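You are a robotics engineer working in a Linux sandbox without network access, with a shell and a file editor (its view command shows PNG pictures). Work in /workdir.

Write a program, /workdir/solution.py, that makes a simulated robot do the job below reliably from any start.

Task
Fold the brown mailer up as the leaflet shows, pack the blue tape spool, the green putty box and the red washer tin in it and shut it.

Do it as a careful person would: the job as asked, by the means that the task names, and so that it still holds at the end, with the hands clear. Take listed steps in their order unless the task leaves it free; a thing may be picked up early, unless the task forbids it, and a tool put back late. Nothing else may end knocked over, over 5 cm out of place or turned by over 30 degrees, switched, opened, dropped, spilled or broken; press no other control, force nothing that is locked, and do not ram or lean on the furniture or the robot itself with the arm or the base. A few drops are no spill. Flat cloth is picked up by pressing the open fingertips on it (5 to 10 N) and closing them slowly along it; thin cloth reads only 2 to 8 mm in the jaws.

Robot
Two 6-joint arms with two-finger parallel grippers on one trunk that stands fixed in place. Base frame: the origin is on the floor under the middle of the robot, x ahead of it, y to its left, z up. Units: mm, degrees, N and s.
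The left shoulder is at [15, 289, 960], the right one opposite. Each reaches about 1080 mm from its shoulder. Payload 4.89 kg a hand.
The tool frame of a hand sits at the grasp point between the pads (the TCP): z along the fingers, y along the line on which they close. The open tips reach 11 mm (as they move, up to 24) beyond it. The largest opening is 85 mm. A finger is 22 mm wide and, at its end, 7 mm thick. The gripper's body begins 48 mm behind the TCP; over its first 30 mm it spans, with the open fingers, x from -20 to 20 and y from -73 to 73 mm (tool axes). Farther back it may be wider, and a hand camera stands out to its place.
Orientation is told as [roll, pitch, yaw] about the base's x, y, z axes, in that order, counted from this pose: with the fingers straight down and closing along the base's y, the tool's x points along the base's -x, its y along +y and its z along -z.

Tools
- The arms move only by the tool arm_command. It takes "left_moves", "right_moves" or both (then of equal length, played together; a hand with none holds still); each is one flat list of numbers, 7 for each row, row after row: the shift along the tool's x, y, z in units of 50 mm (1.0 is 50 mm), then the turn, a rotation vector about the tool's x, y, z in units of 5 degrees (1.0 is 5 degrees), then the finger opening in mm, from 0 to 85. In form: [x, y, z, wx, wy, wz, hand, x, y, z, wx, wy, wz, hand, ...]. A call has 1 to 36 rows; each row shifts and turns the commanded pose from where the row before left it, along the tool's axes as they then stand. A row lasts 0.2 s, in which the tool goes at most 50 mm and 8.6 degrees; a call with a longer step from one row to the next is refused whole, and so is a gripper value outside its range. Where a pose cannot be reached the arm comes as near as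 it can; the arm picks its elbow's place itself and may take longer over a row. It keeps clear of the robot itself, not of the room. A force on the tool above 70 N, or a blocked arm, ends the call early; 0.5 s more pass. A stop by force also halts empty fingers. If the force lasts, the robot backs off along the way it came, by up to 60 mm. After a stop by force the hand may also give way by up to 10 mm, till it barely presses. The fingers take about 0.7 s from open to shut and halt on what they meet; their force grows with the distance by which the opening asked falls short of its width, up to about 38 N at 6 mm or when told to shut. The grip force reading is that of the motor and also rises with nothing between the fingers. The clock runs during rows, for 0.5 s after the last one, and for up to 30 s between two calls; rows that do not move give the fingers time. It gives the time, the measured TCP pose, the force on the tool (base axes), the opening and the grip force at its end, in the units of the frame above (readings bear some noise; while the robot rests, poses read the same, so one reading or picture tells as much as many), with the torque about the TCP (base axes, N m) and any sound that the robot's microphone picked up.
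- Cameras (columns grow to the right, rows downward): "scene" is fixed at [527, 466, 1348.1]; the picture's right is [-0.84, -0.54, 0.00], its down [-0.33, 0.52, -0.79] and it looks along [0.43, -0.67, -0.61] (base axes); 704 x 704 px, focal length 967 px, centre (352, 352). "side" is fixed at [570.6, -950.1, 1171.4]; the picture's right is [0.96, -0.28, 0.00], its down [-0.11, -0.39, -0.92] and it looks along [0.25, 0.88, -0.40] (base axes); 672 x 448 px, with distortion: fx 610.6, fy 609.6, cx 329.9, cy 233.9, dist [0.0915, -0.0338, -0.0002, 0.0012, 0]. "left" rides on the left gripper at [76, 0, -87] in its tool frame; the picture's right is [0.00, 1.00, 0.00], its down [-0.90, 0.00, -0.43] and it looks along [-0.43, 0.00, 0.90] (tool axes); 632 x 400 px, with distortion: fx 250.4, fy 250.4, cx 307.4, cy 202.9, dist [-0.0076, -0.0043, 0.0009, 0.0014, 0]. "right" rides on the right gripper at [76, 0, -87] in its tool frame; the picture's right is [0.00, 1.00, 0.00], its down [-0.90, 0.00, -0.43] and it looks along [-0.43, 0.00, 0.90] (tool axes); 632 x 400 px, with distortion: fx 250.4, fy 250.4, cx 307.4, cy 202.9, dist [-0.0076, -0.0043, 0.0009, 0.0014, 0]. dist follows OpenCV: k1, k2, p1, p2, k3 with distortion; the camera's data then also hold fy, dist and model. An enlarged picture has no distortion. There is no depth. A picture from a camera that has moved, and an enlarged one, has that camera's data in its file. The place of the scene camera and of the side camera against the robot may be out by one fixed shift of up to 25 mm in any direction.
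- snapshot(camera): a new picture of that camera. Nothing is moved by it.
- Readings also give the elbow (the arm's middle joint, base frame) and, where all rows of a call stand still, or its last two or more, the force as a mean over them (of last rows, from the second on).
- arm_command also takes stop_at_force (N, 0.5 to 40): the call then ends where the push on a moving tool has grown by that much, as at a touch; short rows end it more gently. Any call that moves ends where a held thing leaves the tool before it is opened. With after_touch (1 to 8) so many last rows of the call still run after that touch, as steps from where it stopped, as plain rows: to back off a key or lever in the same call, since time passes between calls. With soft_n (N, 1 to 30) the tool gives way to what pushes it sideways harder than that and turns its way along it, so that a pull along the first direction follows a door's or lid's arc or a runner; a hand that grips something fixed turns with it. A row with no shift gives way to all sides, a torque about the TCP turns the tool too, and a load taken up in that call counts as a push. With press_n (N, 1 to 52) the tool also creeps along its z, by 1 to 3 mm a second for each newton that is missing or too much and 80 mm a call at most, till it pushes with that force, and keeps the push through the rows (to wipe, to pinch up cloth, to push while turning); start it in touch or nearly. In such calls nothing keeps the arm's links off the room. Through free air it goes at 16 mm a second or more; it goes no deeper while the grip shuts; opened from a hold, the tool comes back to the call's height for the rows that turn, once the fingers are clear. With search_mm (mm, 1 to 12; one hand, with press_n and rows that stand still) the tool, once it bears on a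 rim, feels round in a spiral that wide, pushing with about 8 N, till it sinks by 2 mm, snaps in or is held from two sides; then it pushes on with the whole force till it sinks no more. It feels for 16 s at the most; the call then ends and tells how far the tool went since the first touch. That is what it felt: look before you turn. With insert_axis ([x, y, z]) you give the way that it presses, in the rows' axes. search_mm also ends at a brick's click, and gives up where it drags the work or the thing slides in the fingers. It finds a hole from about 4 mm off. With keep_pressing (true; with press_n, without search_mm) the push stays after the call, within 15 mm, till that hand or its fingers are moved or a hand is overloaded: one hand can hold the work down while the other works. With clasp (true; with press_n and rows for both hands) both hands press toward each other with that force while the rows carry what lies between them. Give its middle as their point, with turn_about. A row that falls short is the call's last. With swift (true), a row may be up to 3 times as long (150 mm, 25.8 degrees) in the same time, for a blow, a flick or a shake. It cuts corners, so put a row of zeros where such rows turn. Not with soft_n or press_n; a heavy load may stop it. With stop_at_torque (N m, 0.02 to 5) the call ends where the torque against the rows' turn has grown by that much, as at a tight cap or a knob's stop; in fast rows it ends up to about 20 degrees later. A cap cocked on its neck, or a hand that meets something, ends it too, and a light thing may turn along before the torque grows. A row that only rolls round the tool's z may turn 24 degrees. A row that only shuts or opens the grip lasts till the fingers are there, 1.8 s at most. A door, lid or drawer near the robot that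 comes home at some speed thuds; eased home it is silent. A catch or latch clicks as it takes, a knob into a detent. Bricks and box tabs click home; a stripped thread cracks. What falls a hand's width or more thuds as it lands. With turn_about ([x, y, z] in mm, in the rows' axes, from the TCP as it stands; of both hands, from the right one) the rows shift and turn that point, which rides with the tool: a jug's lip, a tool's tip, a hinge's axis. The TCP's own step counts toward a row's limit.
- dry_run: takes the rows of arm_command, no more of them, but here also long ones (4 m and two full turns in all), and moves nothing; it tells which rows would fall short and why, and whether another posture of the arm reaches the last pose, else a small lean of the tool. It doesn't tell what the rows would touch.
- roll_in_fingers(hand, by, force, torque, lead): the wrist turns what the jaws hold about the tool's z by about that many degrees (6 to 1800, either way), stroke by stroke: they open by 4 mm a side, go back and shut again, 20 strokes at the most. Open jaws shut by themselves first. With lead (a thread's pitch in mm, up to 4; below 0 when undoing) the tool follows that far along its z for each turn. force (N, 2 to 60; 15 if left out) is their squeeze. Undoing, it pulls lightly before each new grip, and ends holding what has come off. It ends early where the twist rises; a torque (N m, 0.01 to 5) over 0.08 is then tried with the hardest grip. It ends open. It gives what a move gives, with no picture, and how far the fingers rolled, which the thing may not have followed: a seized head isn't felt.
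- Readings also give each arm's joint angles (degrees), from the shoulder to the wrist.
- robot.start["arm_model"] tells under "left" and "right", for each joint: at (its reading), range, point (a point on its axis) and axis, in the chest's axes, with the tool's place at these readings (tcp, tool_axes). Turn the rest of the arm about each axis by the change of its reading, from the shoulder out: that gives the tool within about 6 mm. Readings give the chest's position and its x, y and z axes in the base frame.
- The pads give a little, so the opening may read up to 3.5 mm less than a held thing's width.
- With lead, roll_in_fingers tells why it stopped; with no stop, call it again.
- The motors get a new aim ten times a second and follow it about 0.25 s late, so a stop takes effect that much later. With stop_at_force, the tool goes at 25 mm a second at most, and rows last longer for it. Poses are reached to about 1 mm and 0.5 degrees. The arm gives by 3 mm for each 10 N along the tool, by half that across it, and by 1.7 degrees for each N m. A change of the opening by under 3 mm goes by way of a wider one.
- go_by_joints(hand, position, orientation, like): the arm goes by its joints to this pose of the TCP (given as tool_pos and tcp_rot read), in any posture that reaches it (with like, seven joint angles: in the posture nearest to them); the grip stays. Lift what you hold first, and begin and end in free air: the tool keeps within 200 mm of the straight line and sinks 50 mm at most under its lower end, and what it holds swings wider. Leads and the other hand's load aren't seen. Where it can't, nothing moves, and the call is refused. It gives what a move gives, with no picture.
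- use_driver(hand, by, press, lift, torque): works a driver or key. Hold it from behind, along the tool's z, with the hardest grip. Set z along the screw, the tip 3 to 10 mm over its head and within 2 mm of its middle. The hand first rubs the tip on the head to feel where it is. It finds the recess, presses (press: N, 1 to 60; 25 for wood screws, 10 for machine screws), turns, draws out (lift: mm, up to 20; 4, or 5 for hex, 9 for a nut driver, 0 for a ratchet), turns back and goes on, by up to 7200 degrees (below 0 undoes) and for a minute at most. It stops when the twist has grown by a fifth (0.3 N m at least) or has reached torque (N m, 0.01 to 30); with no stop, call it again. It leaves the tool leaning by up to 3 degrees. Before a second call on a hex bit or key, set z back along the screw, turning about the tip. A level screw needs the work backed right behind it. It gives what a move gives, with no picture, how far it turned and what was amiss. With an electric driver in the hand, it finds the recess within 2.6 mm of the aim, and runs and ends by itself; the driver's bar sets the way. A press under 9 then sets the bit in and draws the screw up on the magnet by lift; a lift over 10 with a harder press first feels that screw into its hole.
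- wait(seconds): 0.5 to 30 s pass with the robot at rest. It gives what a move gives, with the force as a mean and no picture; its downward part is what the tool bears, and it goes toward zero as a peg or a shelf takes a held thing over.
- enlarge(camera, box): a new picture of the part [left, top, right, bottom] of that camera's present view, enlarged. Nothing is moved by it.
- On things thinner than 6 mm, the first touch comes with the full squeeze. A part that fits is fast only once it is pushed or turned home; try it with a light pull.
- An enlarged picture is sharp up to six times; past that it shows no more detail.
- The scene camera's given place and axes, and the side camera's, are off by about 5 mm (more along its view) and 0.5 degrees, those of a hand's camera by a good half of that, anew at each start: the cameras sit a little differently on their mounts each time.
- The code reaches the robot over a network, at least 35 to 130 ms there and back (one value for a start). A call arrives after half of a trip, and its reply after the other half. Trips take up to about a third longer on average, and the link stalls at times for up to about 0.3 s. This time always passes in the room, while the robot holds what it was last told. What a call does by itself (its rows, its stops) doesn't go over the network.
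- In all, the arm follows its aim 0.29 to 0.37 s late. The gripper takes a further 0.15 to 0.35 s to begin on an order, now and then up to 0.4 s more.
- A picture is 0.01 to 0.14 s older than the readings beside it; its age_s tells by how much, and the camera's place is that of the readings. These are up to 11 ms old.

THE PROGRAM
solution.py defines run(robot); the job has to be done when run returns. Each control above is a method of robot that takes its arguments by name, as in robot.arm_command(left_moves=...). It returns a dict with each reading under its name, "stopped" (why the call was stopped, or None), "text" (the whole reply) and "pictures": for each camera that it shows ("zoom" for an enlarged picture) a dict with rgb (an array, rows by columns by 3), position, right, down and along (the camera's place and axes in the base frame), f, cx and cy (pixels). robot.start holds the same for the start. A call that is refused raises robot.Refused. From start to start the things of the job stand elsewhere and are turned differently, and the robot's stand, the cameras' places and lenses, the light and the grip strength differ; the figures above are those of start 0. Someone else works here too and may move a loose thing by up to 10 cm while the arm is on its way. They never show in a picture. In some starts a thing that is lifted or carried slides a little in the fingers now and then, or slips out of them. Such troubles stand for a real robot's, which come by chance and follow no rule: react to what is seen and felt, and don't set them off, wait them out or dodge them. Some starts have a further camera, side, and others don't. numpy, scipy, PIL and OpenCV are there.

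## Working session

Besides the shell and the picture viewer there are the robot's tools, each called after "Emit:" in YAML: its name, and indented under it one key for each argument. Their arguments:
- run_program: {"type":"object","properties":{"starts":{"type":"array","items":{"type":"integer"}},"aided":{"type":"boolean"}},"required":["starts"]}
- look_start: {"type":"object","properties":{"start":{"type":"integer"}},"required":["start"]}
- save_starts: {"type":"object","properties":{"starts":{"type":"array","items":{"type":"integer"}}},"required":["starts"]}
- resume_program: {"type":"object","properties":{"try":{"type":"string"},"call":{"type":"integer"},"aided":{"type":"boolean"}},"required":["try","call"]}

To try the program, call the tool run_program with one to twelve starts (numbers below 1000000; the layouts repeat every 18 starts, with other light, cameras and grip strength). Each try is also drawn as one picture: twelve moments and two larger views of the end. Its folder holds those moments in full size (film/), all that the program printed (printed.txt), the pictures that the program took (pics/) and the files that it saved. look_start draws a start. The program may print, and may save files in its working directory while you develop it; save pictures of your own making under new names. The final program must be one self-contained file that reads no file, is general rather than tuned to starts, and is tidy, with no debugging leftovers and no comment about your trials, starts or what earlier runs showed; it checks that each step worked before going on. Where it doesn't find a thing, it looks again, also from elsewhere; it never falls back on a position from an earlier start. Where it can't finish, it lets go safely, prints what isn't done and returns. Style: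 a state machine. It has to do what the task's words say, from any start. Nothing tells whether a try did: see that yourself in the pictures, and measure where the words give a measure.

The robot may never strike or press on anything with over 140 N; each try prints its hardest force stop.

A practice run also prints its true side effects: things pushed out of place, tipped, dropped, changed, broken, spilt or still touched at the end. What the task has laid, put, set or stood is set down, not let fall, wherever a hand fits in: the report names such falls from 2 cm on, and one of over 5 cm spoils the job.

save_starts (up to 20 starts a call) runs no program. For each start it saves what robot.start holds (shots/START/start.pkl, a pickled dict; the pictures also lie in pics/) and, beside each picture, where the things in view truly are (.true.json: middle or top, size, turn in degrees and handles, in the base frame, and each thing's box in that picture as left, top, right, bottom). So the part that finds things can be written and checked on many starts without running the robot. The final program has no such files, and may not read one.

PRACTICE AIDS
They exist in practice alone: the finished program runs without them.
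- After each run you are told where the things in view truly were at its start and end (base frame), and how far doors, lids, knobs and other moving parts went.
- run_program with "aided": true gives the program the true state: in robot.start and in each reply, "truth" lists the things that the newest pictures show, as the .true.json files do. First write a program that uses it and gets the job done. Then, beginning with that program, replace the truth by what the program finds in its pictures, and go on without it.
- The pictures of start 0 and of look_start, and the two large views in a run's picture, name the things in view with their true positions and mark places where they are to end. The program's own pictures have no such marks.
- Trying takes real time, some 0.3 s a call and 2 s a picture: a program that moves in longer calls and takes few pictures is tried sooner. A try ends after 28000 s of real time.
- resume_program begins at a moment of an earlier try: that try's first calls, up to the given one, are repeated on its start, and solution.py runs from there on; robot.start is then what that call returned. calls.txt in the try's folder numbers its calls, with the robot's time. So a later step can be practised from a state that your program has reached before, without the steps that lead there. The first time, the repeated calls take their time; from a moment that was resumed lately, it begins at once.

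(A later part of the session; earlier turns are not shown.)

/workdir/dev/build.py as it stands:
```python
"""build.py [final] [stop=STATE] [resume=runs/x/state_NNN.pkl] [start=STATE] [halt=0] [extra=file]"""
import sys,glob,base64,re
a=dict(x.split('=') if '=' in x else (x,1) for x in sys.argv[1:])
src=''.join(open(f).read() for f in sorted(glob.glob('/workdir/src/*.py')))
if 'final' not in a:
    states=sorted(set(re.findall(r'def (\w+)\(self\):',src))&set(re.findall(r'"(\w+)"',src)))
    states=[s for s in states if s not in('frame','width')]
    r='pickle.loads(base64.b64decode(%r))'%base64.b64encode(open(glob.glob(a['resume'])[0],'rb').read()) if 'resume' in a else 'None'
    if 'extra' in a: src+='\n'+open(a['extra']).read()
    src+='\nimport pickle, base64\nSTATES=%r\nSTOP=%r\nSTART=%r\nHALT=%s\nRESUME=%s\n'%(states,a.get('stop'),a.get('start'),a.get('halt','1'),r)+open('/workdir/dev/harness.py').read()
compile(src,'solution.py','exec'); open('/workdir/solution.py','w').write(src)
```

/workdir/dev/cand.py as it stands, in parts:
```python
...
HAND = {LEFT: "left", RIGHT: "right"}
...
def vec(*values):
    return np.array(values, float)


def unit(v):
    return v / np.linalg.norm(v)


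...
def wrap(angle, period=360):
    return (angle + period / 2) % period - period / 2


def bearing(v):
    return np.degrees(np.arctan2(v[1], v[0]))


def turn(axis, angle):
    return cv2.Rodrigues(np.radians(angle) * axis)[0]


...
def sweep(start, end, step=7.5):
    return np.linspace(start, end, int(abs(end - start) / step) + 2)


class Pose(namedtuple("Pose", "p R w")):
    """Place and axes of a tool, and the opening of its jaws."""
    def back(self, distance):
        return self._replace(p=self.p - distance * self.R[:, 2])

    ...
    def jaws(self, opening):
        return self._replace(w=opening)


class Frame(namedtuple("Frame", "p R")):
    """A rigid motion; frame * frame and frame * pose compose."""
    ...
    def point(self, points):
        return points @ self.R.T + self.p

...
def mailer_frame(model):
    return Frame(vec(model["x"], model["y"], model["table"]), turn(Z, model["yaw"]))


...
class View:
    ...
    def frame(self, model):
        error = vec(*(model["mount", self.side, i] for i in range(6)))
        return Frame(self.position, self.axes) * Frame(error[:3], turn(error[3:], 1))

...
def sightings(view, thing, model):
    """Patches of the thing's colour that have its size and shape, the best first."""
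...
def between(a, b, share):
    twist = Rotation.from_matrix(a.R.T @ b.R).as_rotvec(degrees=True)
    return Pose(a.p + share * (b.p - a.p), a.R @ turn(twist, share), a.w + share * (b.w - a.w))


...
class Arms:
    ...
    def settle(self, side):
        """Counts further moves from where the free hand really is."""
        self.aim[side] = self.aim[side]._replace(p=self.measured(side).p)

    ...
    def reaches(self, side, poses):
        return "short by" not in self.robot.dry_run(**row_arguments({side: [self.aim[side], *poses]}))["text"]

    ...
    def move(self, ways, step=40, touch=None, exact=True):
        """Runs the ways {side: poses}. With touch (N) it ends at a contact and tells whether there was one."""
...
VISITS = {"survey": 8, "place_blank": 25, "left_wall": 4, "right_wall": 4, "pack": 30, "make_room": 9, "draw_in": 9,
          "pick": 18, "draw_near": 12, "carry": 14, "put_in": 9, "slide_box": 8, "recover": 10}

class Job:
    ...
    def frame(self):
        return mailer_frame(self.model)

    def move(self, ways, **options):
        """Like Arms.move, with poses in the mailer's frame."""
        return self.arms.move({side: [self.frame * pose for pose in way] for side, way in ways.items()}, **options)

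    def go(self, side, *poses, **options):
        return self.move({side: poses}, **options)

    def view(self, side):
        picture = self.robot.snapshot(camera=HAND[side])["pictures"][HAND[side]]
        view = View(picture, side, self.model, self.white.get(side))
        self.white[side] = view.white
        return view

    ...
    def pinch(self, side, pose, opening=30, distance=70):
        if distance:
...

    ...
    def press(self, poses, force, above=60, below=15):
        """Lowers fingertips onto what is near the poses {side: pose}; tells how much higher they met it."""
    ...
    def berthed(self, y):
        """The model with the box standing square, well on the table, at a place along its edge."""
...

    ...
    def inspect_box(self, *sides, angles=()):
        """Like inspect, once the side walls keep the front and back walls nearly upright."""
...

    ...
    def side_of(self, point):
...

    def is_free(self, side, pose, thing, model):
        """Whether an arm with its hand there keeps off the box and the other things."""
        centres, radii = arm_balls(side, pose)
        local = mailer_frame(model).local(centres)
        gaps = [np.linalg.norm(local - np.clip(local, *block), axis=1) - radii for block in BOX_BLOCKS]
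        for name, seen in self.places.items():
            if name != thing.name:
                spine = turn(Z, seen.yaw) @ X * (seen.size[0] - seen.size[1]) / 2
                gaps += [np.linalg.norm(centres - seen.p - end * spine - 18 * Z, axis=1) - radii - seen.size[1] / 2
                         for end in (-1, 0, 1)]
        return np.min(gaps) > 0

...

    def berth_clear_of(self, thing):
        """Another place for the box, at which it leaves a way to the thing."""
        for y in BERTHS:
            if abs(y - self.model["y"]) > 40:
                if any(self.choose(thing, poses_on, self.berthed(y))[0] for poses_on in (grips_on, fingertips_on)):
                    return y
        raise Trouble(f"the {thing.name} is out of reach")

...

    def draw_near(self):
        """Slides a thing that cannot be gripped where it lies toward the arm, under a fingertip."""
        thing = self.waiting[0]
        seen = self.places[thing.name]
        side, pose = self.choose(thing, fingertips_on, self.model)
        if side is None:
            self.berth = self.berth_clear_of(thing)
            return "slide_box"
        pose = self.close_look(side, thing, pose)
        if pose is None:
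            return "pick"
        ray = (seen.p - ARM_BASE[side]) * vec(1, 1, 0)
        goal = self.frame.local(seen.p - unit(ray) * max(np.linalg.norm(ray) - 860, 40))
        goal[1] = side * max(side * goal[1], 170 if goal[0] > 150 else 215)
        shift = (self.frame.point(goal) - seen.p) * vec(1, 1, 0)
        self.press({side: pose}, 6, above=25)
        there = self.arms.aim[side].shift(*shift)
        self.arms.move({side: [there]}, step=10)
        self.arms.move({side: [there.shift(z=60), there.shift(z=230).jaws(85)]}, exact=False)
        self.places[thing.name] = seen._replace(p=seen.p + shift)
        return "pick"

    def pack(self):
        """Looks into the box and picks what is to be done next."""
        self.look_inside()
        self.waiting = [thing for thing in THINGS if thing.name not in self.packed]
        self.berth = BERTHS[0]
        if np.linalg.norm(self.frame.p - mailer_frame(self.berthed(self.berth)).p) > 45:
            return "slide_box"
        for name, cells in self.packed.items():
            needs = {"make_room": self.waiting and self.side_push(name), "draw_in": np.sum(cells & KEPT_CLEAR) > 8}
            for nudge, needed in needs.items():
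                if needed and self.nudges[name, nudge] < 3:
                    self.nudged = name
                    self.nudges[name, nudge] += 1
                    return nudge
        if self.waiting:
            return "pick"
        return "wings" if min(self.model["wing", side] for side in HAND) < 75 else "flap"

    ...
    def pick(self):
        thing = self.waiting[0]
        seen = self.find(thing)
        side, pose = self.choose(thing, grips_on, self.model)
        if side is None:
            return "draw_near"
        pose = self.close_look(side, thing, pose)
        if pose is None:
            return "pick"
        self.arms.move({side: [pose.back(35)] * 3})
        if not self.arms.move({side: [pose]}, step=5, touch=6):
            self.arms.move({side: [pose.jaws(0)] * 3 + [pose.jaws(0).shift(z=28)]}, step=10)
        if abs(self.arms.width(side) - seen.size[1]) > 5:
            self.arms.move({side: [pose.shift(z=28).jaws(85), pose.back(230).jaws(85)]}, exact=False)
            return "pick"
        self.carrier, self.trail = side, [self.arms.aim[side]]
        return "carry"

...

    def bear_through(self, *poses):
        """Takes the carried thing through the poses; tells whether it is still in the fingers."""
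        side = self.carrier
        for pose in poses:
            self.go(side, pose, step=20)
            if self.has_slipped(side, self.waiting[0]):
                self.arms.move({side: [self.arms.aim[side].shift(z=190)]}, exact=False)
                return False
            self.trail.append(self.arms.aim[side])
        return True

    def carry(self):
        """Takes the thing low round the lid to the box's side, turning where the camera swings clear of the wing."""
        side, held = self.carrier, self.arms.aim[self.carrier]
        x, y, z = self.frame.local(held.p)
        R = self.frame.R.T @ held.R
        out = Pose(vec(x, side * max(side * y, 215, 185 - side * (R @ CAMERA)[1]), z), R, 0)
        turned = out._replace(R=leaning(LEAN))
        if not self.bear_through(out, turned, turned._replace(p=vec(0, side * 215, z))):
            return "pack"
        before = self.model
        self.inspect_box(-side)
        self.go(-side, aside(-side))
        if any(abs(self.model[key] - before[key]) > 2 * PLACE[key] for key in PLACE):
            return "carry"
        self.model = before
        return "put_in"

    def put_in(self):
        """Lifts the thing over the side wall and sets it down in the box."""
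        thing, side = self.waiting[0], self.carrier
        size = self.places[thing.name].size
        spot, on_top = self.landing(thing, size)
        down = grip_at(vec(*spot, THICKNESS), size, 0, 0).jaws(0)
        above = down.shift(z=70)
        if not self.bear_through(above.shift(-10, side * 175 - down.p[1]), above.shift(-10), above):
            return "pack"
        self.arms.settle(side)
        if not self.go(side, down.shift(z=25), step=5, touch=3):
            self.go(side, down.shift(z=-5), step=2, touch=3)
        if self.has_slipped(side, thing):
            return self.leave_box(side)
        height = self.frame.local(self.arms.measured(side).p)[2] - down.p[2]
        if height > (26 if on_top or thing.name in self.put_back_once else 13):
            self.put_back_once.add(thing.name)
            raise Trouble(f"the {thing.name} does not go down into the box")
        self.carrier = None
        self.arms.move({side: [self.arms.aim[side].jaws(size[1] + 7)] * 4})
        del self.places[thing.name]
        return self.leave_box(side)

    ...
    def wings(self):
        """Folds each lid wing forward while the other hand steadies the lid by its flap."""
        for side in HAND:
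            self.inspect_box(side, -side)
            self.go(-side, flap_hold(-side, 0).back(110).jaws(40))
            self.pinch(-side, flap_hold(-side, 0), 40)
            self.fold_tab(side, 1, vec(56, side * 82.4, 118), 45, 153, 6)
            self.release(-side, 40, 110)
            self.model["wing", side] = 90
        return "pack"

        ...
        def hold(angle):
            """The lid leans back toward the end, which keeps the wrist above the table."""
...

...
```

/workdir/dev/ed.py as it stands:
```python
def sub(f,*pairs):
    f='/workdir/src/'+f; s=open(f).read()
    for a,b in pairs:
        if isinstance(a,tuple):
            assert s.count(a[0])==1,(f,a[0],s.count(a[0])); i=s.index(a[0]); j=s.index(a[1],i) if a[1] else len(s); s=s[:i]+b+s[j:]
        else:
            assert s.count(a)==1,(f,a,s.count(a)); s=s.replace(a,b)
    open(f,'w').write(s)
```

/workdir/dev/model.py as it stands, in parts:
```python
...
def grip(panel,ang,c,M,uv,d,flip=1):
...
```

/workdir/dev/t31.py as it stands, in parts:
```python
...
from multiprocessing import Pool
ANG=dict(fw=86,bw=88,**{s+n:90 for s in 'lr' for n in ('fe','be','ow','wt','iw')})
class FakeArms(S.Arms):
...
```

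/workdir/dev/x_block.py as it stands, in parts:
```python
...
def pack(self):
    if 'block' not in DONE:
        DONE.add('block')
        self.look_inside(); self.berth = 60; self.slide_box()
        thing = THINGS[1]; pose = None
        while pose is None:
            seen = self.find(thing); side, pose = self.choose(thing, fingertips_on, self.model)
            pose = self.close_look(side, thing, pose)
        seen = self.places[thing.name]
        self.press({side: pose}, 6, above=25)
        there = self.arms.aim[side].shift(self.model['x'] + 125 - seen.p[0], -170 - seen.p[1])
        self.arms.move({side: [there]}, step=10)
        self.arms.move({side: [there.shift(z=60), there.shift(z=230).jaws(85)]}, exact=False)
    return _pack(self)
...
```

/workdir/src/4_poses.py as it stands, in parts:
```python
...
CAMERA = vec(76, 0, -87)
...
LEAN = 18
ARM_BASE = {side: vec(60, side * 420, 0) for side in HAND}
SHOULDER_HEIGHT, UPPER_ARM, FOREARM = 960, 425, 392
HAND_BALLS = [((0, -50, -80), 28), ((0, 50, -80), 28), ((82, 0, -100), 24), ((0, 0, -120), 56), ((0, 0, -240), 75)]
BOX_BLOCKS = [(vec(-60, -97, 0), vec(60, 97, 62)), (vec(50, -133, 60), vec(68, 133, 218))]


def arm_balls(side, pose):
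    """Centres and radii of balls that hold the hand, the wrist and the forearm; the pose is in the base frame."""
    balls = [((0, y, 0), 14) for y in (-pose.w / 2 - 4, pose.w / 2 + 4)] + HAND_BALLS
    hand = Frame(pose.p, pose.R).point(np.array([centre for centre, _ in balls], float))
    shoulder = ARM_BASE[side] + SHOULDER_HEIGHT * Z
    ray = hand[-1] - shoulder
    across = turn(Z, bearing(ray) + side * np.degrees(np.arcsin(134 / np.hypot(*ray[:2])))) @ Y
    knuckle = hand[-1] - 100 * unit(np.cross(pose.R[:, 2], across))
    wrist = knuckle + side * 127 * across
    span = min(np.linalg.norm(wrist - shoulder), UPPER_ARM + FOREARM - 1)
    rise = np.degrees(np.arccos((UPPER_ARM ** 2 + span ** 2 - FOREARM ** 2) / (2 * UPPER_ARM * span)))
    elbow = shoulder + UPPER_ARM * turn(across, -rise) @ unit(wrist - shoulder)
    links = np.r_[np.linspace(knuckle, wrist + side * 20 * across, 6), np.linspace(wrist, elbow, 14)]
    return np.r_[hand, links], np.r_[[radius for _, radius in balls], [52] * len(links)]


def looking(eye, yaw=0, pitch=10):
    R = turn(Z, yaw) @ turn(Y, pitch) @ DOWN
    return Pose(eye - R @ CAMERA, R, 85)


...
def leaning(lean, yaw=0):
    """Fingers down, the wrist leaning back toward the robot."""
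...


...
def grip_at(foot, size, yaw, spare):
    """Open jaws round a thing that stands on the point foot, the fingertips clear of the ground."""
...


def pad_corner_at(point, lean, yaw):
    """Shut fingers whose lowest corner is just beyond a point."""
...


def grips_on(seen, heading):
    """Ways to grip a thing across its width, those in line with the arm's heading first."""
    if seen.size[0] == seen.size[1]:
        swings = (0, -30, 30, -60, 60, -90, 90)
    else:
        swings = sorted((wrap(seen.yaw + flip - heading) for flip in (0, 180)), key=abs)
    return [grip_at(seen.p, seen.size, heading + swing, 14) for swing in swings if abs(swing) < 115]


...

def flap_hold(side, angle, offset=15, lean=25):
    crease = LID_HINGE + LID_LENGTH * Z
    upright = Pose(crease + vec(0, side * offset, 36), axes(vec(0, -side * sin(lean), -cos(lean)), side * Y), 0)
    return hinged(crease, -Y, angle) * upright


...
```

```bash
cd /workdir; cat > /tmp/e.py <<'E'
from ed import sub
import re
s=open('/workdir/src/4_poses.py').read()
a=s.index('def grips_on'); b=s.index('def flap_hold')
s=s[:a]+s[b:]
s=s.rstrip('\n')+'''


# ---------------------------------------------------------------- ways to and from a thing, in the base frame

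def way_down(pose, frame):
    """Open jaws from above the lid's top to just before a pose."""
    before = pose.back(110).jaws(85)
    return [before.shift(z=255 - frame.local(before.p)[2]), before, pose.back(50).jaws(85)]


def way_round(side, held, frame):
    """Low round the lid to the box's side, turning where the camera swings clear of the wing."""
    x, y, z = frame.local(held.p)
    R = frame.R.T @ held.R
    out = Pose(vec(x, side * max(side * y, 215, 185 - side * (R @ CAMERA)[1]), z), R, held.w)
    turned = out._replace(R=leaning(LEAN))
    return [frame * pose for pose in (out, turned, turned._replace(p=vec(0, side * 215, z)))]


def ways_to_grip(side, seen, frame):
    """Each begins with the jaws across a thing's width; those in line with the arm come first."""
    heading = bearing(seen.p - ARM_BASE[side])
    if seen.size[0] == seen.size[1]:
        swings = (0, -30, 30, -60, 60, -90, 90)
    else:
        swings = sorted((wrap(seen.yaw + flip - heading) for flip in (0, 180)), key=abs)
    grips = [grip_at(seen.p, seen.size, heading + swing, 14) for swing in swings if abs(swing) < 115]
    return [[grip, grip.shift(z=LIFT), *way_round(side, grip.shift(z=LIFT), frame)] for grip in grips]


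def ways_to_draw(side, seen, frame):
    """Each begins with shut fingers on top of a thing, and slides it toward the arm and out from behind the lid."""
    ray = (seen.p - ARM_BASE[side]) * vec(1, 1, 0)
    goal = frame.local(seen.p - unit(ray) * max(np.linalg.norm(ray) - 860, 40))
    goal[1] = side * max(side * goal[1], 170 if goal[0] > 150 else 215)
    x, y, _ = frame.point(goal) - seen.p
    touches = [pad_corner_at(seen.p + seen.size[2] * Z, lean, bearing(ray) + swing)
               for lean in (20, 32, 42, 52) for swing in (0, -35, 35, -70, 70)]
    return [[touch, touch.shift(x, y), touch.shift(x, y, 230)] for touch in touches]


'''
a=s.index('def arm_balls'); b=s.index('def looking'); ab=s[a:b]; s=s[:a]+s[b:]
s=s.replace('def way_down(',ab+'def way_down(')
a=s.index('ARM_BASE = '); b=s.index('\n\ndef looking'); c=s[a:b]; s=s[:a]+s[b:]
s=s.replace('def arm_balls',c+'LIFT = 28\n\n\ndef arm_balls').replace('; the pose is in the base frame."""','."""')
open('/workdir/src/4_poses.py','w').write(s)
s=open('/workdir/src/5_job.py').read()
a=s.index('    def is_free'); b=s.index('    def berth_clear_of')
s=s[:a]+'''    def is_free(self, side, way, frame, others=()):
        """Whether an arm that goes this way keeps off the box and the other things."""
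        balls = [arm_balls(side, between(a, b, share)) for a, b in zip(way, way[1:]) for share in np.linspace(0, 1, 6)]
        centres, radii = map(np.concatenate, zip(*balls))
        local = frame.local(centres)
        gaps = [np.linalg.norm(local - np.clip(local, *block), axis=1) - radii for block in BOX_BLOCKS]
        for seen in others:
            spine = turn(Z, seen.yaw) @ X * (seen.size[0] - seen.size[1]) / 2
            gaps += [np.linalg.norm(centres - seen.p - end * spine - 18 * Z, axis=1) - radii - seen.size[1] / 2
                     for end in (-1, 0, 1)]
        return np.min(gaps) > 0

    def choose(self, thing, ways_to, frame):
        """The first hand and way, of those that ways_to offers, that is free and in reach with the box at frame."""
        seen = self.places[thing.name]
        others = [other for name, other in self.places.items() if name != thing.name]
        for side in (self.side_of(seen.p), -self.side_of(seen.p)):
            for way in ways_to(side, seen, frame):
                approach = way_down(way[0], frame) + way[:1]
                if (self.is_free(side, approach, frame, others) and self.is_free(side, way, frame)
                        and self.arms.reaches(side, approach + [way[0].shift(z=30)])):
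                    return side, way
        return None, None

    def close_look(self, side, thing, pose):
        """Looks at the thing from just before it, and moves the pose along with it; None if it is gone."""
        before = self.places[thing.name]
        self.arms.move({side: way_down(pose, self.frame)})
        self.arms.settle(side)
        for seen in sightings(self.view(side), thing, self.model):
            twist = wrap(seen.yaw - before.yaw, 180) * (seen.size[0] != seen.size[1])
            if np.linalg.norm(seen.p - before.p) < 20 and abs(twist) < 20 and seen.size == before.size:
                self.places[thing.name] = seen
                return Frame(seen.p, turn(Z, twist)) * pose.shift(*-before.p)
        self.arms.move({side: way_down(pose, self.frame)[::-1]})
        return None

'''+s[b:]
a=s.index('    def draw_near'); b=s.index('    def pack(')
s=s[:a]+'''    def draw_near(self):
        """Slides a thing that cannot be gripped where it lies toward the arm, under a fingertip."""
        thing = self.waiting[0]
        side, way = self.choose(thing, ways_to_draw, self.frame)
        if side is None:
            self.berth = self.berth_clear_of(thing)
            return "slide_box"
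        pose = self.close_look(side, thing, way[0])
        if pose is None:
            return "pick"
        seen, shift = self.places[thing.name], way[1].p - way[0].p
        self.press({side: pose}, 6, above=25)
        there = self.arms.aim[side].shift(*shift)
        self.arms.move({side: [there]}, step=10)
        self.arms.move({side: [there.shift(z=60), there.shift(z=230)]}, exact=False)
        self.places[thing.name] = seen._replace(p=seen.p + shift)
        return "pick"

'''+s[b:]
open('/workdir/src/5_job.py','w').write(s)
sub('4_poses.py',('vec(50, -133, 60), vec(68, 133, 218)','vec(50, -135, 60), vec(76, 135, 218)'))
sub('5_job.py',
('''            if abs(y - self.model["y"]) > 40:
                if any(self.choose(thing, poses_on, self.berthed(y))[0] for poses_on in (grips_on, fingertips_on)):
                    return y
''','''            frame = mailer_frame(self.berthed(y))
            if abs(y - self.model["y"]) > 40:
                if any(self.choose(thing, ways_to, frame)[0] for ways_to in (ways_to_grip, ways_to_draw)):
                    return y
'''),
('''        side, pose = self.choose(thing, grips_on, self.model)
        if side is None:
            return "draw_near"
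        pose = self.close_look(side, thing, pose)
''','''        side, way = self.choose(thing, ways_to_grip, self.frame)
        if side is None:
            return "draw_near"
        pose = self.close_look(side, thing, way[0])
'''),
('[pose.jaws(0).shift(z=28)]','[pose.jaws(0).shift(z=LIFT)]'),
('''[pose.shift(z=28).jaws(85), pose.back(230).jaws(85)]}''','''[pose.shift(z=LIFT).jaws(85), *way_down(pose, self.frame)[::-1]]}'''),
('''        """Takes the thing low round the lid to the box's side, turning where the camera swings clear of the wing."""
        side, held = self.carrier, self.arms.aim[self.carrier]
        x, y, z = self.frame.local(held.p)
        R = self.frame.R.T @ held.R
        out = Pose(vec(x, side * max(side * y, 215, 185 - side * (R @ CAMERA)[1]), z), R, 0)
        turned = out._replace(R=leaning(LEAN))
        if not self.bear_through(out, turned, turned._replace(p=vec(0, side * 215, z))):
''','''        """Takes the thing to the box's side, while the other hand sees that the box is still there."""
        side = self.carrier
        if not self.bear_through(way_round(side, self.arms.aim[side], self.frame)):
'''),
('''    def bear_through(self, *poses):''','''    def bear_through(self, poses):'''),
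('''            self.go(side, pose, step=20)
            if self.has_slipped''','''            self.arms.move({side: [pose]}, step=20)
            if self.has_slipped'''),
('''        if not self.bear_through(above.shift(-10, side * 175 - down.p[1]), above.shift(-10), above):
''','''        way = (above.shift(-10, side * 175 - down.p[1]), above.shift(-10), above)
        if not self.bear_through([self.frame * pose for pose in way]):
'''),
('''            self.inspect_box(side, -side)
            self.go(-side, flap_hold(-side, 0).back(110).jaws(40))
            self.pinch(-side, flap_hold(-side, 0), 40)
''','''            self.inspect_box(side, -side, angles={"flap": 25} if self.model["flap"] else ())
            hold, *straighten = [flap_hold(-side, angle) for angle in sweep(self.model["flap"], 0)]
            self.go(-side, hold.back(110).jaws(40))
            self.pinch(-side, hold, 40)
            self.go(-side, *straighten)
'''),
('''"slide_box": 8, "recover": 10}''','''"slide_box": 8, "wings": 4, "recover": 10}'''))
E
cd dev; PYTHONPATH=.:$PYTHONPATH python3 /tmp/e.py; cd ..; cat src/*.py > dev/cand.py
sed -i 's/ANG=dict(fw=86,bw=88/ANG=dict(fw=86,bw=86/' dev/t31.py
export OMP_NUM_THREADS=1 OPENBLAS_NUM_THREADS=1; time python3 dev/t31.py cand 2 0 690;  python3 dev/t31.py cand 1 20 750; python3 dev/t31.py cand 1 110 690 fine
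```

```text
        240    190    140     90     40    -10    -60   -110   -160   -210   -260   -310   -360   -410   -460   -510   -560
1080     L2     L2     L2     L2  NONE1  NONE1  NONE1  R3s4.     R2     R2     R2     R2     R2     R2     R2     R2     R2
1040     L1     L2     L2     L2     L2     L2  R3s1.  R3s1.     R2     R2     R1     R1     R1     R1     R1     R1     R1
1000     L1     L1     L1     L1     L2     L2     L2  R2s1.     R1     R1     R1     R1     R1     R1     R1     R1     R1
 960     L1     L1     L1     L1     L1     L1     L2     L2     R1     R1     R1     R1     R1     R1     R1     R1     R1
 920     L1     L1     L1     L1     L1     L1     L1     L2     R2     R2     R1     R1     R1     R1     R1     R1     R1
 880     L1     L1     L1     L1     L1     L1     L1     R1     R1     R1     R1     R1     R1     R1     R1     R1     R1
 840     L1     L1     L1     L1     L1     L1     L2     L2  R2s3.  R2s1.     R1     R1     R1     R1     R1     R1     R1
 800     L1     L1     L1     L1     L1     L1     L2  L3s2.  R2s3.  R3s1.  R2s1.     R1     R1     R1     R1     R1     R1
 760     L1     L1     L1     L1     L1  L1h-1      #      #      #      #      #     R2     R1     R1     R1     R1     R1
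 720     L1     L1     L1     L1     L1     L1      #      #      #      #      #     R1     R1     R1     R1     R1     R1
        240    190    140     90     40    -10    -60   -110   -160   -210   -260   -310   -360   -410   -460   -510   -560
1080     L2     L2     L2     L2  NONE1  NONE1  NONE1  R3s4.  R3s1.     R3     R3     R3     R2     R2     R2     R2     R2
1040     L2     L2     L2     L2     L2     L2  R4s3.  R4s1.  R3s1.  R3s1.     R3     R1     R1     R1     R1     R1     R1
1000     L1     L1     L1     L2     L2     L3  L3s2.  R4s3.  R4s1.     R2     R3     R3     R1     R1     R1     R1     R1
 960     L1     L1     L1     L1     L2     L3     L3  R4s1.     R2     R2     R3     R3     R1     R1     R1     R1     R1
 920     L1     L1     L1     L1     L2     L3  R3s1.  R4s1.  R4s1.     R2     R2     R2     R1     R1     R1     R1     R1
 880     L1     L1     L1     L1     L3     L3     L3  R3s1.  R3s1.  R3s1.  R3s1.     R2     R2     R1     R1     R1     R1
 840     L1     L1     L1     L1     L2     L3  L4s2.  L4s2.  R3s3.  R3s1.  R3s1.     R2     R2     R1     R1     R1     R1
 800     L1     L1     L1     L1     L2     L2      #      #      #      #      #     R2     R1     R1     R1     R1     R1
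 760     L1     L1     L1     L1     L1   L1h3      #      #      #      #      #   R1h4     R1     R1     R1     R1     R1
 720     L1     L1     L1     L1     L1   L1h0      #      #      #      #      #   R1h3     R1     R1     R1     R1     R1
         35     10    -15    -40    -65    -90   -115   -140   -165   -190   -215   -240   -265   -290   -315   -340   -365
 875     L1     L1     L1     L1     L1     L1     R1     R1     R1     R1     R1     R1     R1     R1     R1     R1     R1
 850     L1     L1     L1     L2     L2     L2     L2  R3s1.     R1     R1     R1     R1     R1     R1     R1     R1     R1
 825     L1     L1     L2     L2     L2     L2     L2  L3s2.  L3s2.  R3s1.  R2s1.  R2s1.  R2s1.     R1     R1     R1     R1
 800     L1     L1     L2     L2  L2s2.  L3s2.  L3s2.  R3s3.  R2s3.  R2s3.  R3s1.  R2s1.  R2s1.     R2     R1     R1     R1
 775     L1     L1     L2     L2  L2s2.  L3s2.  R2s4.  R3s3. R2s3.h4  R2s3.  R2s3. R2s1.h4  R2s1.  R2s1.   R1h4     R1     R1
 750     L1     L1     L2     L2      #      #      #      #      #      #      #      #      #     R2     R2     R1     R1
 725     L1     L1     L1     L2      #      #      #      #      #      #      #      #      #     R2     R2     R1     R1
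 700     L1     L1     L1     L1      #      #      #      #      #      #      #      #      #     R2     R2     R1     R1
 675     L1     L1     L1     L1      #      #      #      #      #      #      #      #      #     R2     R1     R1     R1
 650     L1     L1     L1     L1      #      #      #      #      #      #      #      #      #     R1     R1     R1     R1
 625     L1     L1     L1     L1      #      #      #      #      #      #      #      #      #     R1     R1     R1     R1
 600     L1     L1     L1     L1     L1     L2     L2     L2     R2     R2     R2     R2     R2     R1     R1     R1     R1
real	0m35.880s
user	1m8.796s
sys	0m2.029s
```

```bash
cd /workdir; cat > /tmp/e.py <<'E'
from ed import sub
sub('4_poses.py',('''    balls = [((0, y, 0), 14) for y in (-pose.w / 2 - 4, pose.w / 2 + 4)] + HAND_BALLS
''','''    balls = [((0, sign * (pose.w / 2 + y), z), radius) for y, z, radius in FINGER_BALLS for sign in HAND] + HAND_BALLS
'''),('''HAND_BALLS = [((0, -50''','''FINGER_BALLS = [(4, 0, 14), (17, -38, 20)]
HAND_BALLS = [((0, -50'''))
E
cd dev; PYTHONPATH=.:$PYTHONPATH python3 /tmp/e.py; cd ..; cat src/*.py > dev/cand.py
export OMP_NUM_THREADS=1 OPENBLAS_NUM_THREADS=1; python3 dev/t31.py cand 0 0 700; python3 dev/build.py halt=0 extra=dev/x_block.py
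```

```text
        240    190    140     90     40    -10    -60   -110   -160   -210   -260   -310   -360   -410   -460   -510   -560
1080     L2     L2     L2     L2  NONE1  NONE1  NONE1  R3s4.     R2     R2     R2     R2     R2     R2     R2     R2     R2
1040     L1     L2     L2     L2     L2     L2  R3s1.  R3s1.  R3s1.     R2     R1     R1     R1     R1     R1     R1     R1
1000     L1     L1     L1     L1     L2     L2     L2  R2s1.     R1     R1   R1a3     R1     R1     R1     R1     R1     R1
 960     L1     L1     L1     L1     L1     L1     L2     L2     R1     R1     R1     R1     R1     R1     R1     R1     R1
 920     L1     L1     L1     L1     L1     L1     L1     L2     R2     R2     R1     R1     R1     R1     R1     R1     R1
 880     L1     L1     L1     L1     L1     L1     L1     R1     R1     R2     R1     R1     R1     R1     R1     R1     R1
 840     L1     L1     L1     L1     L1     L1     L2     L2  R2s3.  R2s1.  R2s1.     R1     R1     R1     R1     R1     R1
 800     L1     L1     L1     L1     L1     L1  L2s2.  L3s2.  R2s3.  R3s1.  R2s1.     R1     R1     R1     R1     R1     R1
 760     L1     L1     L1     L1     L1   L1h1      #      #      #      #      #     R2     R1     R1     R1     R1     R1
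 720     L1     L1     L1     L1     L1     L1      #      #      #      #      #     R1     R1     R1     R1     R1     R1
```

Emit:
run_program:
  starts: [8,15,410]
  aided: true

```text
start 8: the program ran to its end; ended at 382 s after 186 calls; force stops 0; side effects: none; picture: runs/069_start8/film.png
truly, at the start (base frame, mm): brown mailer middle [718.0, -131.0, 721.0], turned -71.0 degrees; blue tape spool middle [885.0, 96.0, 728.0], turned 58.0 degrees; brown mailer inside top [722.0, -130.0, 723.0], turned -71.0 degrees; green putty box middle [876.0, -330.0, 729.0], turned -165.0 degrees; red washer tin middle [900.0, 181.0, 728.0], turned 166.0 degrees; brown mailer right front ear middle [678.0, -265.0, 721.0], turned to -0.0 degrees (shut 90.0, open 0.0); brown mailer right inner wall middle [778.0, -308.0, 721.0], turned to 0.0 degrees (shut 90.0, open 0.0); brown mailer right wall top middle [768.0, -277.0, 721.0], turned to 0.0 degrees (shut 90.0, open 0.0); brown mailer right outer wall middle [758.0, -247.0, 721.0], turned to -0.0 degrees (shut 90.0, open 0.0); brown mailer front wall middle [640.0, -158.0, 721.0], turned to 0.0 degrees (shut 90.0, open 0.0); brown mailer right back ear middle [832.0, -212.0, 721.0], turned to 0.0 degrees (shut 90.0, open 0.0); brown mailer left inner wall middle [658.0, 46.0, 721.0], turned to 0.0 degrees (shut 90.0, open 0.0); brown mailer left wall top middle [668.0, 16.0, 721.0], turned to 0.0 degrees (shut 90.0, open 0.0); brown mailer left front ear middle [604.0, -50.0, 721.0], turned to -0.0 degrees (shut 90.0, open 0.0); brown mailer left outer wall middle [679.0, -15.0, 721.0], turned to -0.0 degrees (shut 90.0, open 0.0); brown mailer back wall middle [797.0, -104.0, 721.0],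 turned to -0.0 degrees (shut 90.0, open 0.0)
truly, at the end (base frame, mm): brown mailer middle [690.0, 58.0, 721.0], turned -90.0 degrees; blue tape spool middle [885.0, 96.0, 728.0], turned 58.0 degrees; brown mailer inside top [694.0, 58.0, 723.0], turned -90.0 degrees; green putty box middle [876.0, -330.0, 729.0], turned -165.0 degrees; red washer tin middle [900.0, 181.0, 728.0], turned 166.0 degrees; yellow screen middle [737.0, 405.0, 741.0], turned -90.0 degrees; brown mailer left lid wing middle [750.0, 161.0, 832.0], turned to 0.1 degrees (shut 90.0, open 0.0); yellow screen middle [795.0, 405.0, 741.0], turned -90.0 degrees; screen board middle [795.0, 405.0, 729.0], turned -90.0 degrees; brown mailer left wall top middle [690.0, 148.0, 780.0], turned to 86.8 degrees (shut 90.0, open 0.0); flush cap middle [755.0, 500.0, 733.0], turned -90.0 degrees; red nozzle middle [680.0, 516.0, 731.0], turned -90.0 degrees; yellow screen middle [853.0, 405.0, 741.0], turned -90.0 degrees; brown mailer left outer wall middle [690.0, 151.0, 751.0], turned to 89.5 degrees (shut 90.0, open 0.0); brown mailer left front ear middle [657.0, 148.0, 751.0], turned to 89.4 degrees (shut 90.0, open 0.0); brown mailer left inner wall middle [690.0, 144.0, 751.0], turned to 92.5 degrees (shut 90.0, open 0.0)
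truly, parts that move: brown mailer right front ear turns from 90 (shut) to 0 (open) degrees: -0 at the start, -0 to 151.8 on the way, 89.4 at the end; brown mailer right inner wall turns from 90 (shut) to 0 (open) degrees: 0 at the start, 0 to 99.9 on the way, 94 at the end; brown mailer right wall top turns from 90 (shut) to 0 (open) degrees: 0 at the start, -0.2 to 94 on the way, 85.3 at the end; brown mailer right outer wall turns from 90 (shut) to 0 (open) degrees: -0 at the start, -0 to 90.3 on the way, 89.5 at the end; brown mailer front wall turns from 90 (shut) to 0 (open) degrees: 0 at the start, -0.2 to 89.4 on the way, 84.2 at the end; brown mailer right back ear turns from 90 (shut) to 0 (open) degrees: 0 at the start, -35.1 to 152.1 on the way, 89.4 at the end; brown mailer left inner wall turns from 90 (shut) to 0 (open) degrees: 0 at the start, 0 to 99.6 on the way, 92.5 at the end; brown mailer left wall top turns from 90 (shut) to 0 (open) degrees: 0 at the start, -0.1 to 99.4 on the way, 86.8 at the end

start 15: the program ran to its end; ended at 352 s after 171 calls; force stops 0; side effects: none; picture: runs/069_start15/film.png
truly, at the start (base frame, mm): brown mailer middle [753.0, -179.0, 721.0], turned -80.0 degrees; blue tape spool middle [725.0, 163.0, 728.0], turned 71.0 degrees; brown mailer inside top [757.0, -178.0, 723.0], turned -80.0 degrees; green putty box middle [976.0, -334.0, 729.0], turned -50.0 degrees; red washer tin middle [1024.0, 134.0, 728.0], turned -70.0 degrees; yellow screen middle [787.0, 405.0, 741.0], turned -90.0 degrees; yellow screen middle [845.0, 405.0, 741.0], turned -90.0 degrees; screen board middle [845.0, 405.0, 729.0], turned -90.0 degrees; brown mailer right front ear middle [693.0, -305.0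, 721.0], turned to -0.0 degrees (shut 90.0, open 0.0); yellow screen middle [903.0, 405.0, 741.0], turned -90.0 degrees; red nozzle middle [730.0, 516.0, 731.0], turned -90.0 degrees; flush cap middle [805.0, 500.0, 733.0], turned -90.0 degrees; brown mailer left inner wall middle [721.0, 5.0, 721.0], turned to 0.0 degrees (shut 90.0, open 0.0); brown mailer front wall middle [672.0, -193.0, 721.0], turned to 0.0 degrees (shut 90.0, open 0.0); brown mailer right wall top middle [781.0, -331.0, 721.0], turned to 0.0 degrees (shut 90.0, open 0.0); brown mailer right outer wall middle [775.0, -299.0, 721.0], turned to -0.0 degrees (shut 90.0, open 0.0)
truly, at the end (base frame, mm): brown mailer middle [700.0, 60.0, 721.0], turned -90.0 degrees; blue tape spool middle [725.0, 181.0, 728.0], turned 69.0 degrees; brown mailer inside top [704.0, 59.0, 723.0], turned -90.0 degrees; green putty box middle [976.0, -334.0, 729.0], turned -50.0 degrees; red washer tin middle [1024.0, 134.0, 728.0], turned -70.0 degrees; brown mailer left lid wing middle [760.0, 163.0, 832.0], turned to 0.1 degrees (shut 90.0, open 0.0); yellow screen middle [787.0, 405.0, 741.0], turned -90.0 degrees; brown mailer left wall top middle [700.0, 150.0, 780.0], turned to 85.8 degrees (shut 90.0, open 0.0); yellow screen middle [845.0, 405.0, 741.0], turned -90.0 degrees; red nozzle middle [730.0, 516.0, 731.0], turned -90.0 degrees; screen board middle [845.0, 405.0, 729.0], turned -90.0 degrees; brown mailer left outer wall middle [700.0, 153.0, 751.0], turned to 89.5 degrees (shut 90.0, open 0.0); flush cap middle [805.0, 500.0, 733.0], turned -90.0 degrees; brown mailer left front ear middle [666.0, 150.0, 752.0], turned to 89.4 degrees (shut 90.0, open 0.0); brown mailer left inner wall middle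 [700.0, 146.0, 752.0], turned to 94.5 degrees (shut 90.0, open 0.0); brown mailer left back ear middle [732.0, 150.0, 750.0], turned to 89.4 degrees (shut 90.0, open 0.0)
truly, parts that move: brown mailer right front ear turns from 90 (shut) to 0 (open) degrees: -0 at the start, -0 to 150.7 on the way, 89.4 at the end; brown mailer left inner wall turns from 90 (shut) to 0 (open) degrees: 0 at the start, 0 to 108.7 on the way, 94.5 at the end; brown mailer front wall turns from 90 (shut) to 0 (open) degrees: 0 at the start, -0.4 to 89.3 on the way, 83.5 at the end; brown mailer right wall top turns from 90 (shut) to 0 (open) degrees: 0 at the start, 0 to 90.5 on the way, 84.7 at the end; brown mailer right outer wall turns from 90 (shut) to 0 (open) degrees: -0 at the start, -0 to 90.4 on the way, 89.5 at the end; brown mailer right back ear turns from 90 (shut) to 0 (open) degrees: 0 at the start, -34.3 to 151.9 on the way, 89.4 at the end; brown mailer right inner wall turns from 90 (shut) to 0 (open) degrees: 0 at the start, 0 to 110.3 on the way, 94.6 at the end; brown mailer back wall turns from 90 (shut) to 0 (open) degrees: -0 at the start, -0.3 to 150.4 on the way, 86.6 at the end

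start 410: the program ran to its end; ended at 466 s after 231 calls; force stops 0; side effects: none; picture: runs/069_start410/film.png
truly, at the start (base frame, mm): brown mailer middle [746.0, -256.0, 721.0], turned 18.0 degrees; blue tape spool middle [777.0, 155.0, 728.0], turned 142.0 degrees; brown mailer inside top [745.0, -252.0, 723.0], turned 18.0 degrees; green putty box middle [847.0, -404.0, 729.0], turned 173.0 degrees; red washer tin middle [927.0, 39.0, 728.0], turned -141.0 degrees; brown mailer left inner wall middle [569.0, -313.0, 721.0], turned to -0.0 degrees (shut 90.0, open 0.0); brown mailer left wall top middle [599.0, -304.0, 721.0], turned to -0.0 degrees (shut 90.0, open 0.0); brown mailer tuck flap middle [672.0, -26.0, 721.0], turned to -0.0 degrees (shut 90.0, open 0.0); brown mailer left outer wall middle [630.0, -294.0, 721.0], turned to -0.0 degrees (shut 90.0, open 0.0); brown mailer left front ear middle [663.0, -369.0, 721.0], turned to -0.0 degrees (shut 90.0, open 0.0); brown mailer left back ear middle [613.0, -213.0, 721.0], turned to 0.0 degrees (shut 90.0, open 0.0); brown mailer lid middle [696.0, -100.0, 721.0], turned to -0.0 degrees (shut 90.0, open 0.0); brown mailer right lid wing middle [794.0, -67.0, 721.0], turned to 0.0 degrees (shut 90.0, open 0.0); brown mailer left lid wing middle [597.0, -131.0, 721.0], turned to 0.0 degrees (shut 90.0, open 0.0); brown mailer front wall middle [772.0, -335.0, 721.0], turned to 0.0 degrees (shut 90.0, open 0.0); yellow screen middle [737.0, 355.0, 741.0], turned -90.0 degrees
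truly, at the end (base frame, mm): brown mailer middle [689.0, 58.0, 721.0], turned -90.0 degrees; blue tape spool middle [777.0, 155.0, 728.0], turned 142.0 degrees; brown mailer inside top [693.0, 58.0, 723.0], turned -90.0 degrees; green putty box middle [843.0, -419.0, 729.0], turned -177.0 degrees; red washer tin middle [927.0, 39.0, 728.0], turned -141.0 degrees; yellow screen middle [737.0, 355.0, 741.0], turned -90.0 degrees; brown mailer left lid wing middle [748.0, 161.0, 832.0], turned to 0.2 degrees (shut 90.0, open 0.0); yellow screen middle [795.0, 355.0, 741.0], turned -90.0 degrees; red nozzle middle [680.0, 466.0, 731.0], turned -90.0 degrees; flush cap middle [755.0, 450.0, 733.0], turned -90.0 degrees; screen board middle [795.0, 355.0, 729.0], turned -90.0 degrees; brown mailer left wall top middle [689.0, 148.0, 780.0], turned to 86.9 degrees (shut 90.0, open 0.0); yellow screen middle [853.0, 355.0, 741.0], turned -90.0 degrees; brown mailer left outer wall middle [689.0, 152.0, 751.0], turned to 89.5 degrees (shut 90.0, open 0.0); brown mailer left front ear middle [656.0, 148.0, 751.0], turned to 89.4 degrees (shut 90.0, open 0.0); brown mailer left inner wall middle [689.0, 145.0, 751.0], turned to 93.6 degrees (shut 90.0, open 0.0)
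truly, parts that move: brown mailer left inner wall turns from 90 (shut) to 0 (open) degrees: -0 at the start, -0 to 110.1 on the way, 93.6 at the end; brown mailer left wall top turns from 90 (shut) to 0 (open) degrees: -0 at the start, -0.2 to 99.3 on the way, 86.9 at the end; brown mailer tuck flap turns from 90 (shut) to 0 (open) degrees: -0 at the start, -0 to 0.2 on the way, 0.2 at the end; brown mailer left outer wall turns from 90 (shut) to 0 (open) degrees: -0 at the start, -0 to 90.4 on the way, 89.5 at the end; brown mailer left front ear turns from 90 (shut) to 0 (open) degrees: -0 at the start, -0 to 152.3 on the way, 89.4 at the end; brown mailer left back ear turns from 90 (shut) to 0 (open) degrees: 0 at the start, -23.2 to 149.9 on the way, 89.4 at the end; brown mailer lid turns from 90 (shut) to 0 (open) degrees: -0 at the start, -0.2 to 9.1 on the way, 0.8 at the end; brown mailer right lid wing turns from 90 (shut) to 0 (open) degrees: 0 at the start, 0 to 1.4 on the way, 1 at the end
```

```bash
cd /workdir; tail -n 3 runs/069_start*/log.txt | grep -i error; grep -h " green " runs/069_start410/log.txt | awk '{print $2,$(NF-4),$(NF-3)}' | tr '\n' ';'; echo; grep -E "^==" runs/069_start410/log.txt | awk '{printf "%s(%s) ", $2,$4}' | cut -c150-400; sed -i 's/side, pose = self.choose(thing, fingertips_on, self.model)/side, way = self.choose(thing, ways_to_draw, self.frame)/; s/self.close_look(side, thing, pose)/self.close_look(side, thing, way[0])/' dev/x_block.py; python3 dev/build.py halt=0 extra=dev/x_block.py; python3 -m pyflakes solution.py 2>&1 | head -5
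```

```text
NameError: name 'fingertips_on' is not defined
NameError: name 'fingertips_on' is not defined
NameError: name 'fingertips_on' is not defined
106 [843.0, -419.0,;106 [843.0, -419.0,;215 [843.0, -419.0,;231 [843.0, -419.0,;
 place_blank(79) place_blank(88) calibrate(88) take_floor(107) back_wall(112) front_wall(123) slide_back(126) right_ears(127) left_ears(139) left_wall(155) right_wall(181) pack(209) slide_box(215) end(465.6) 
python3.13: No module named pyflakes
```

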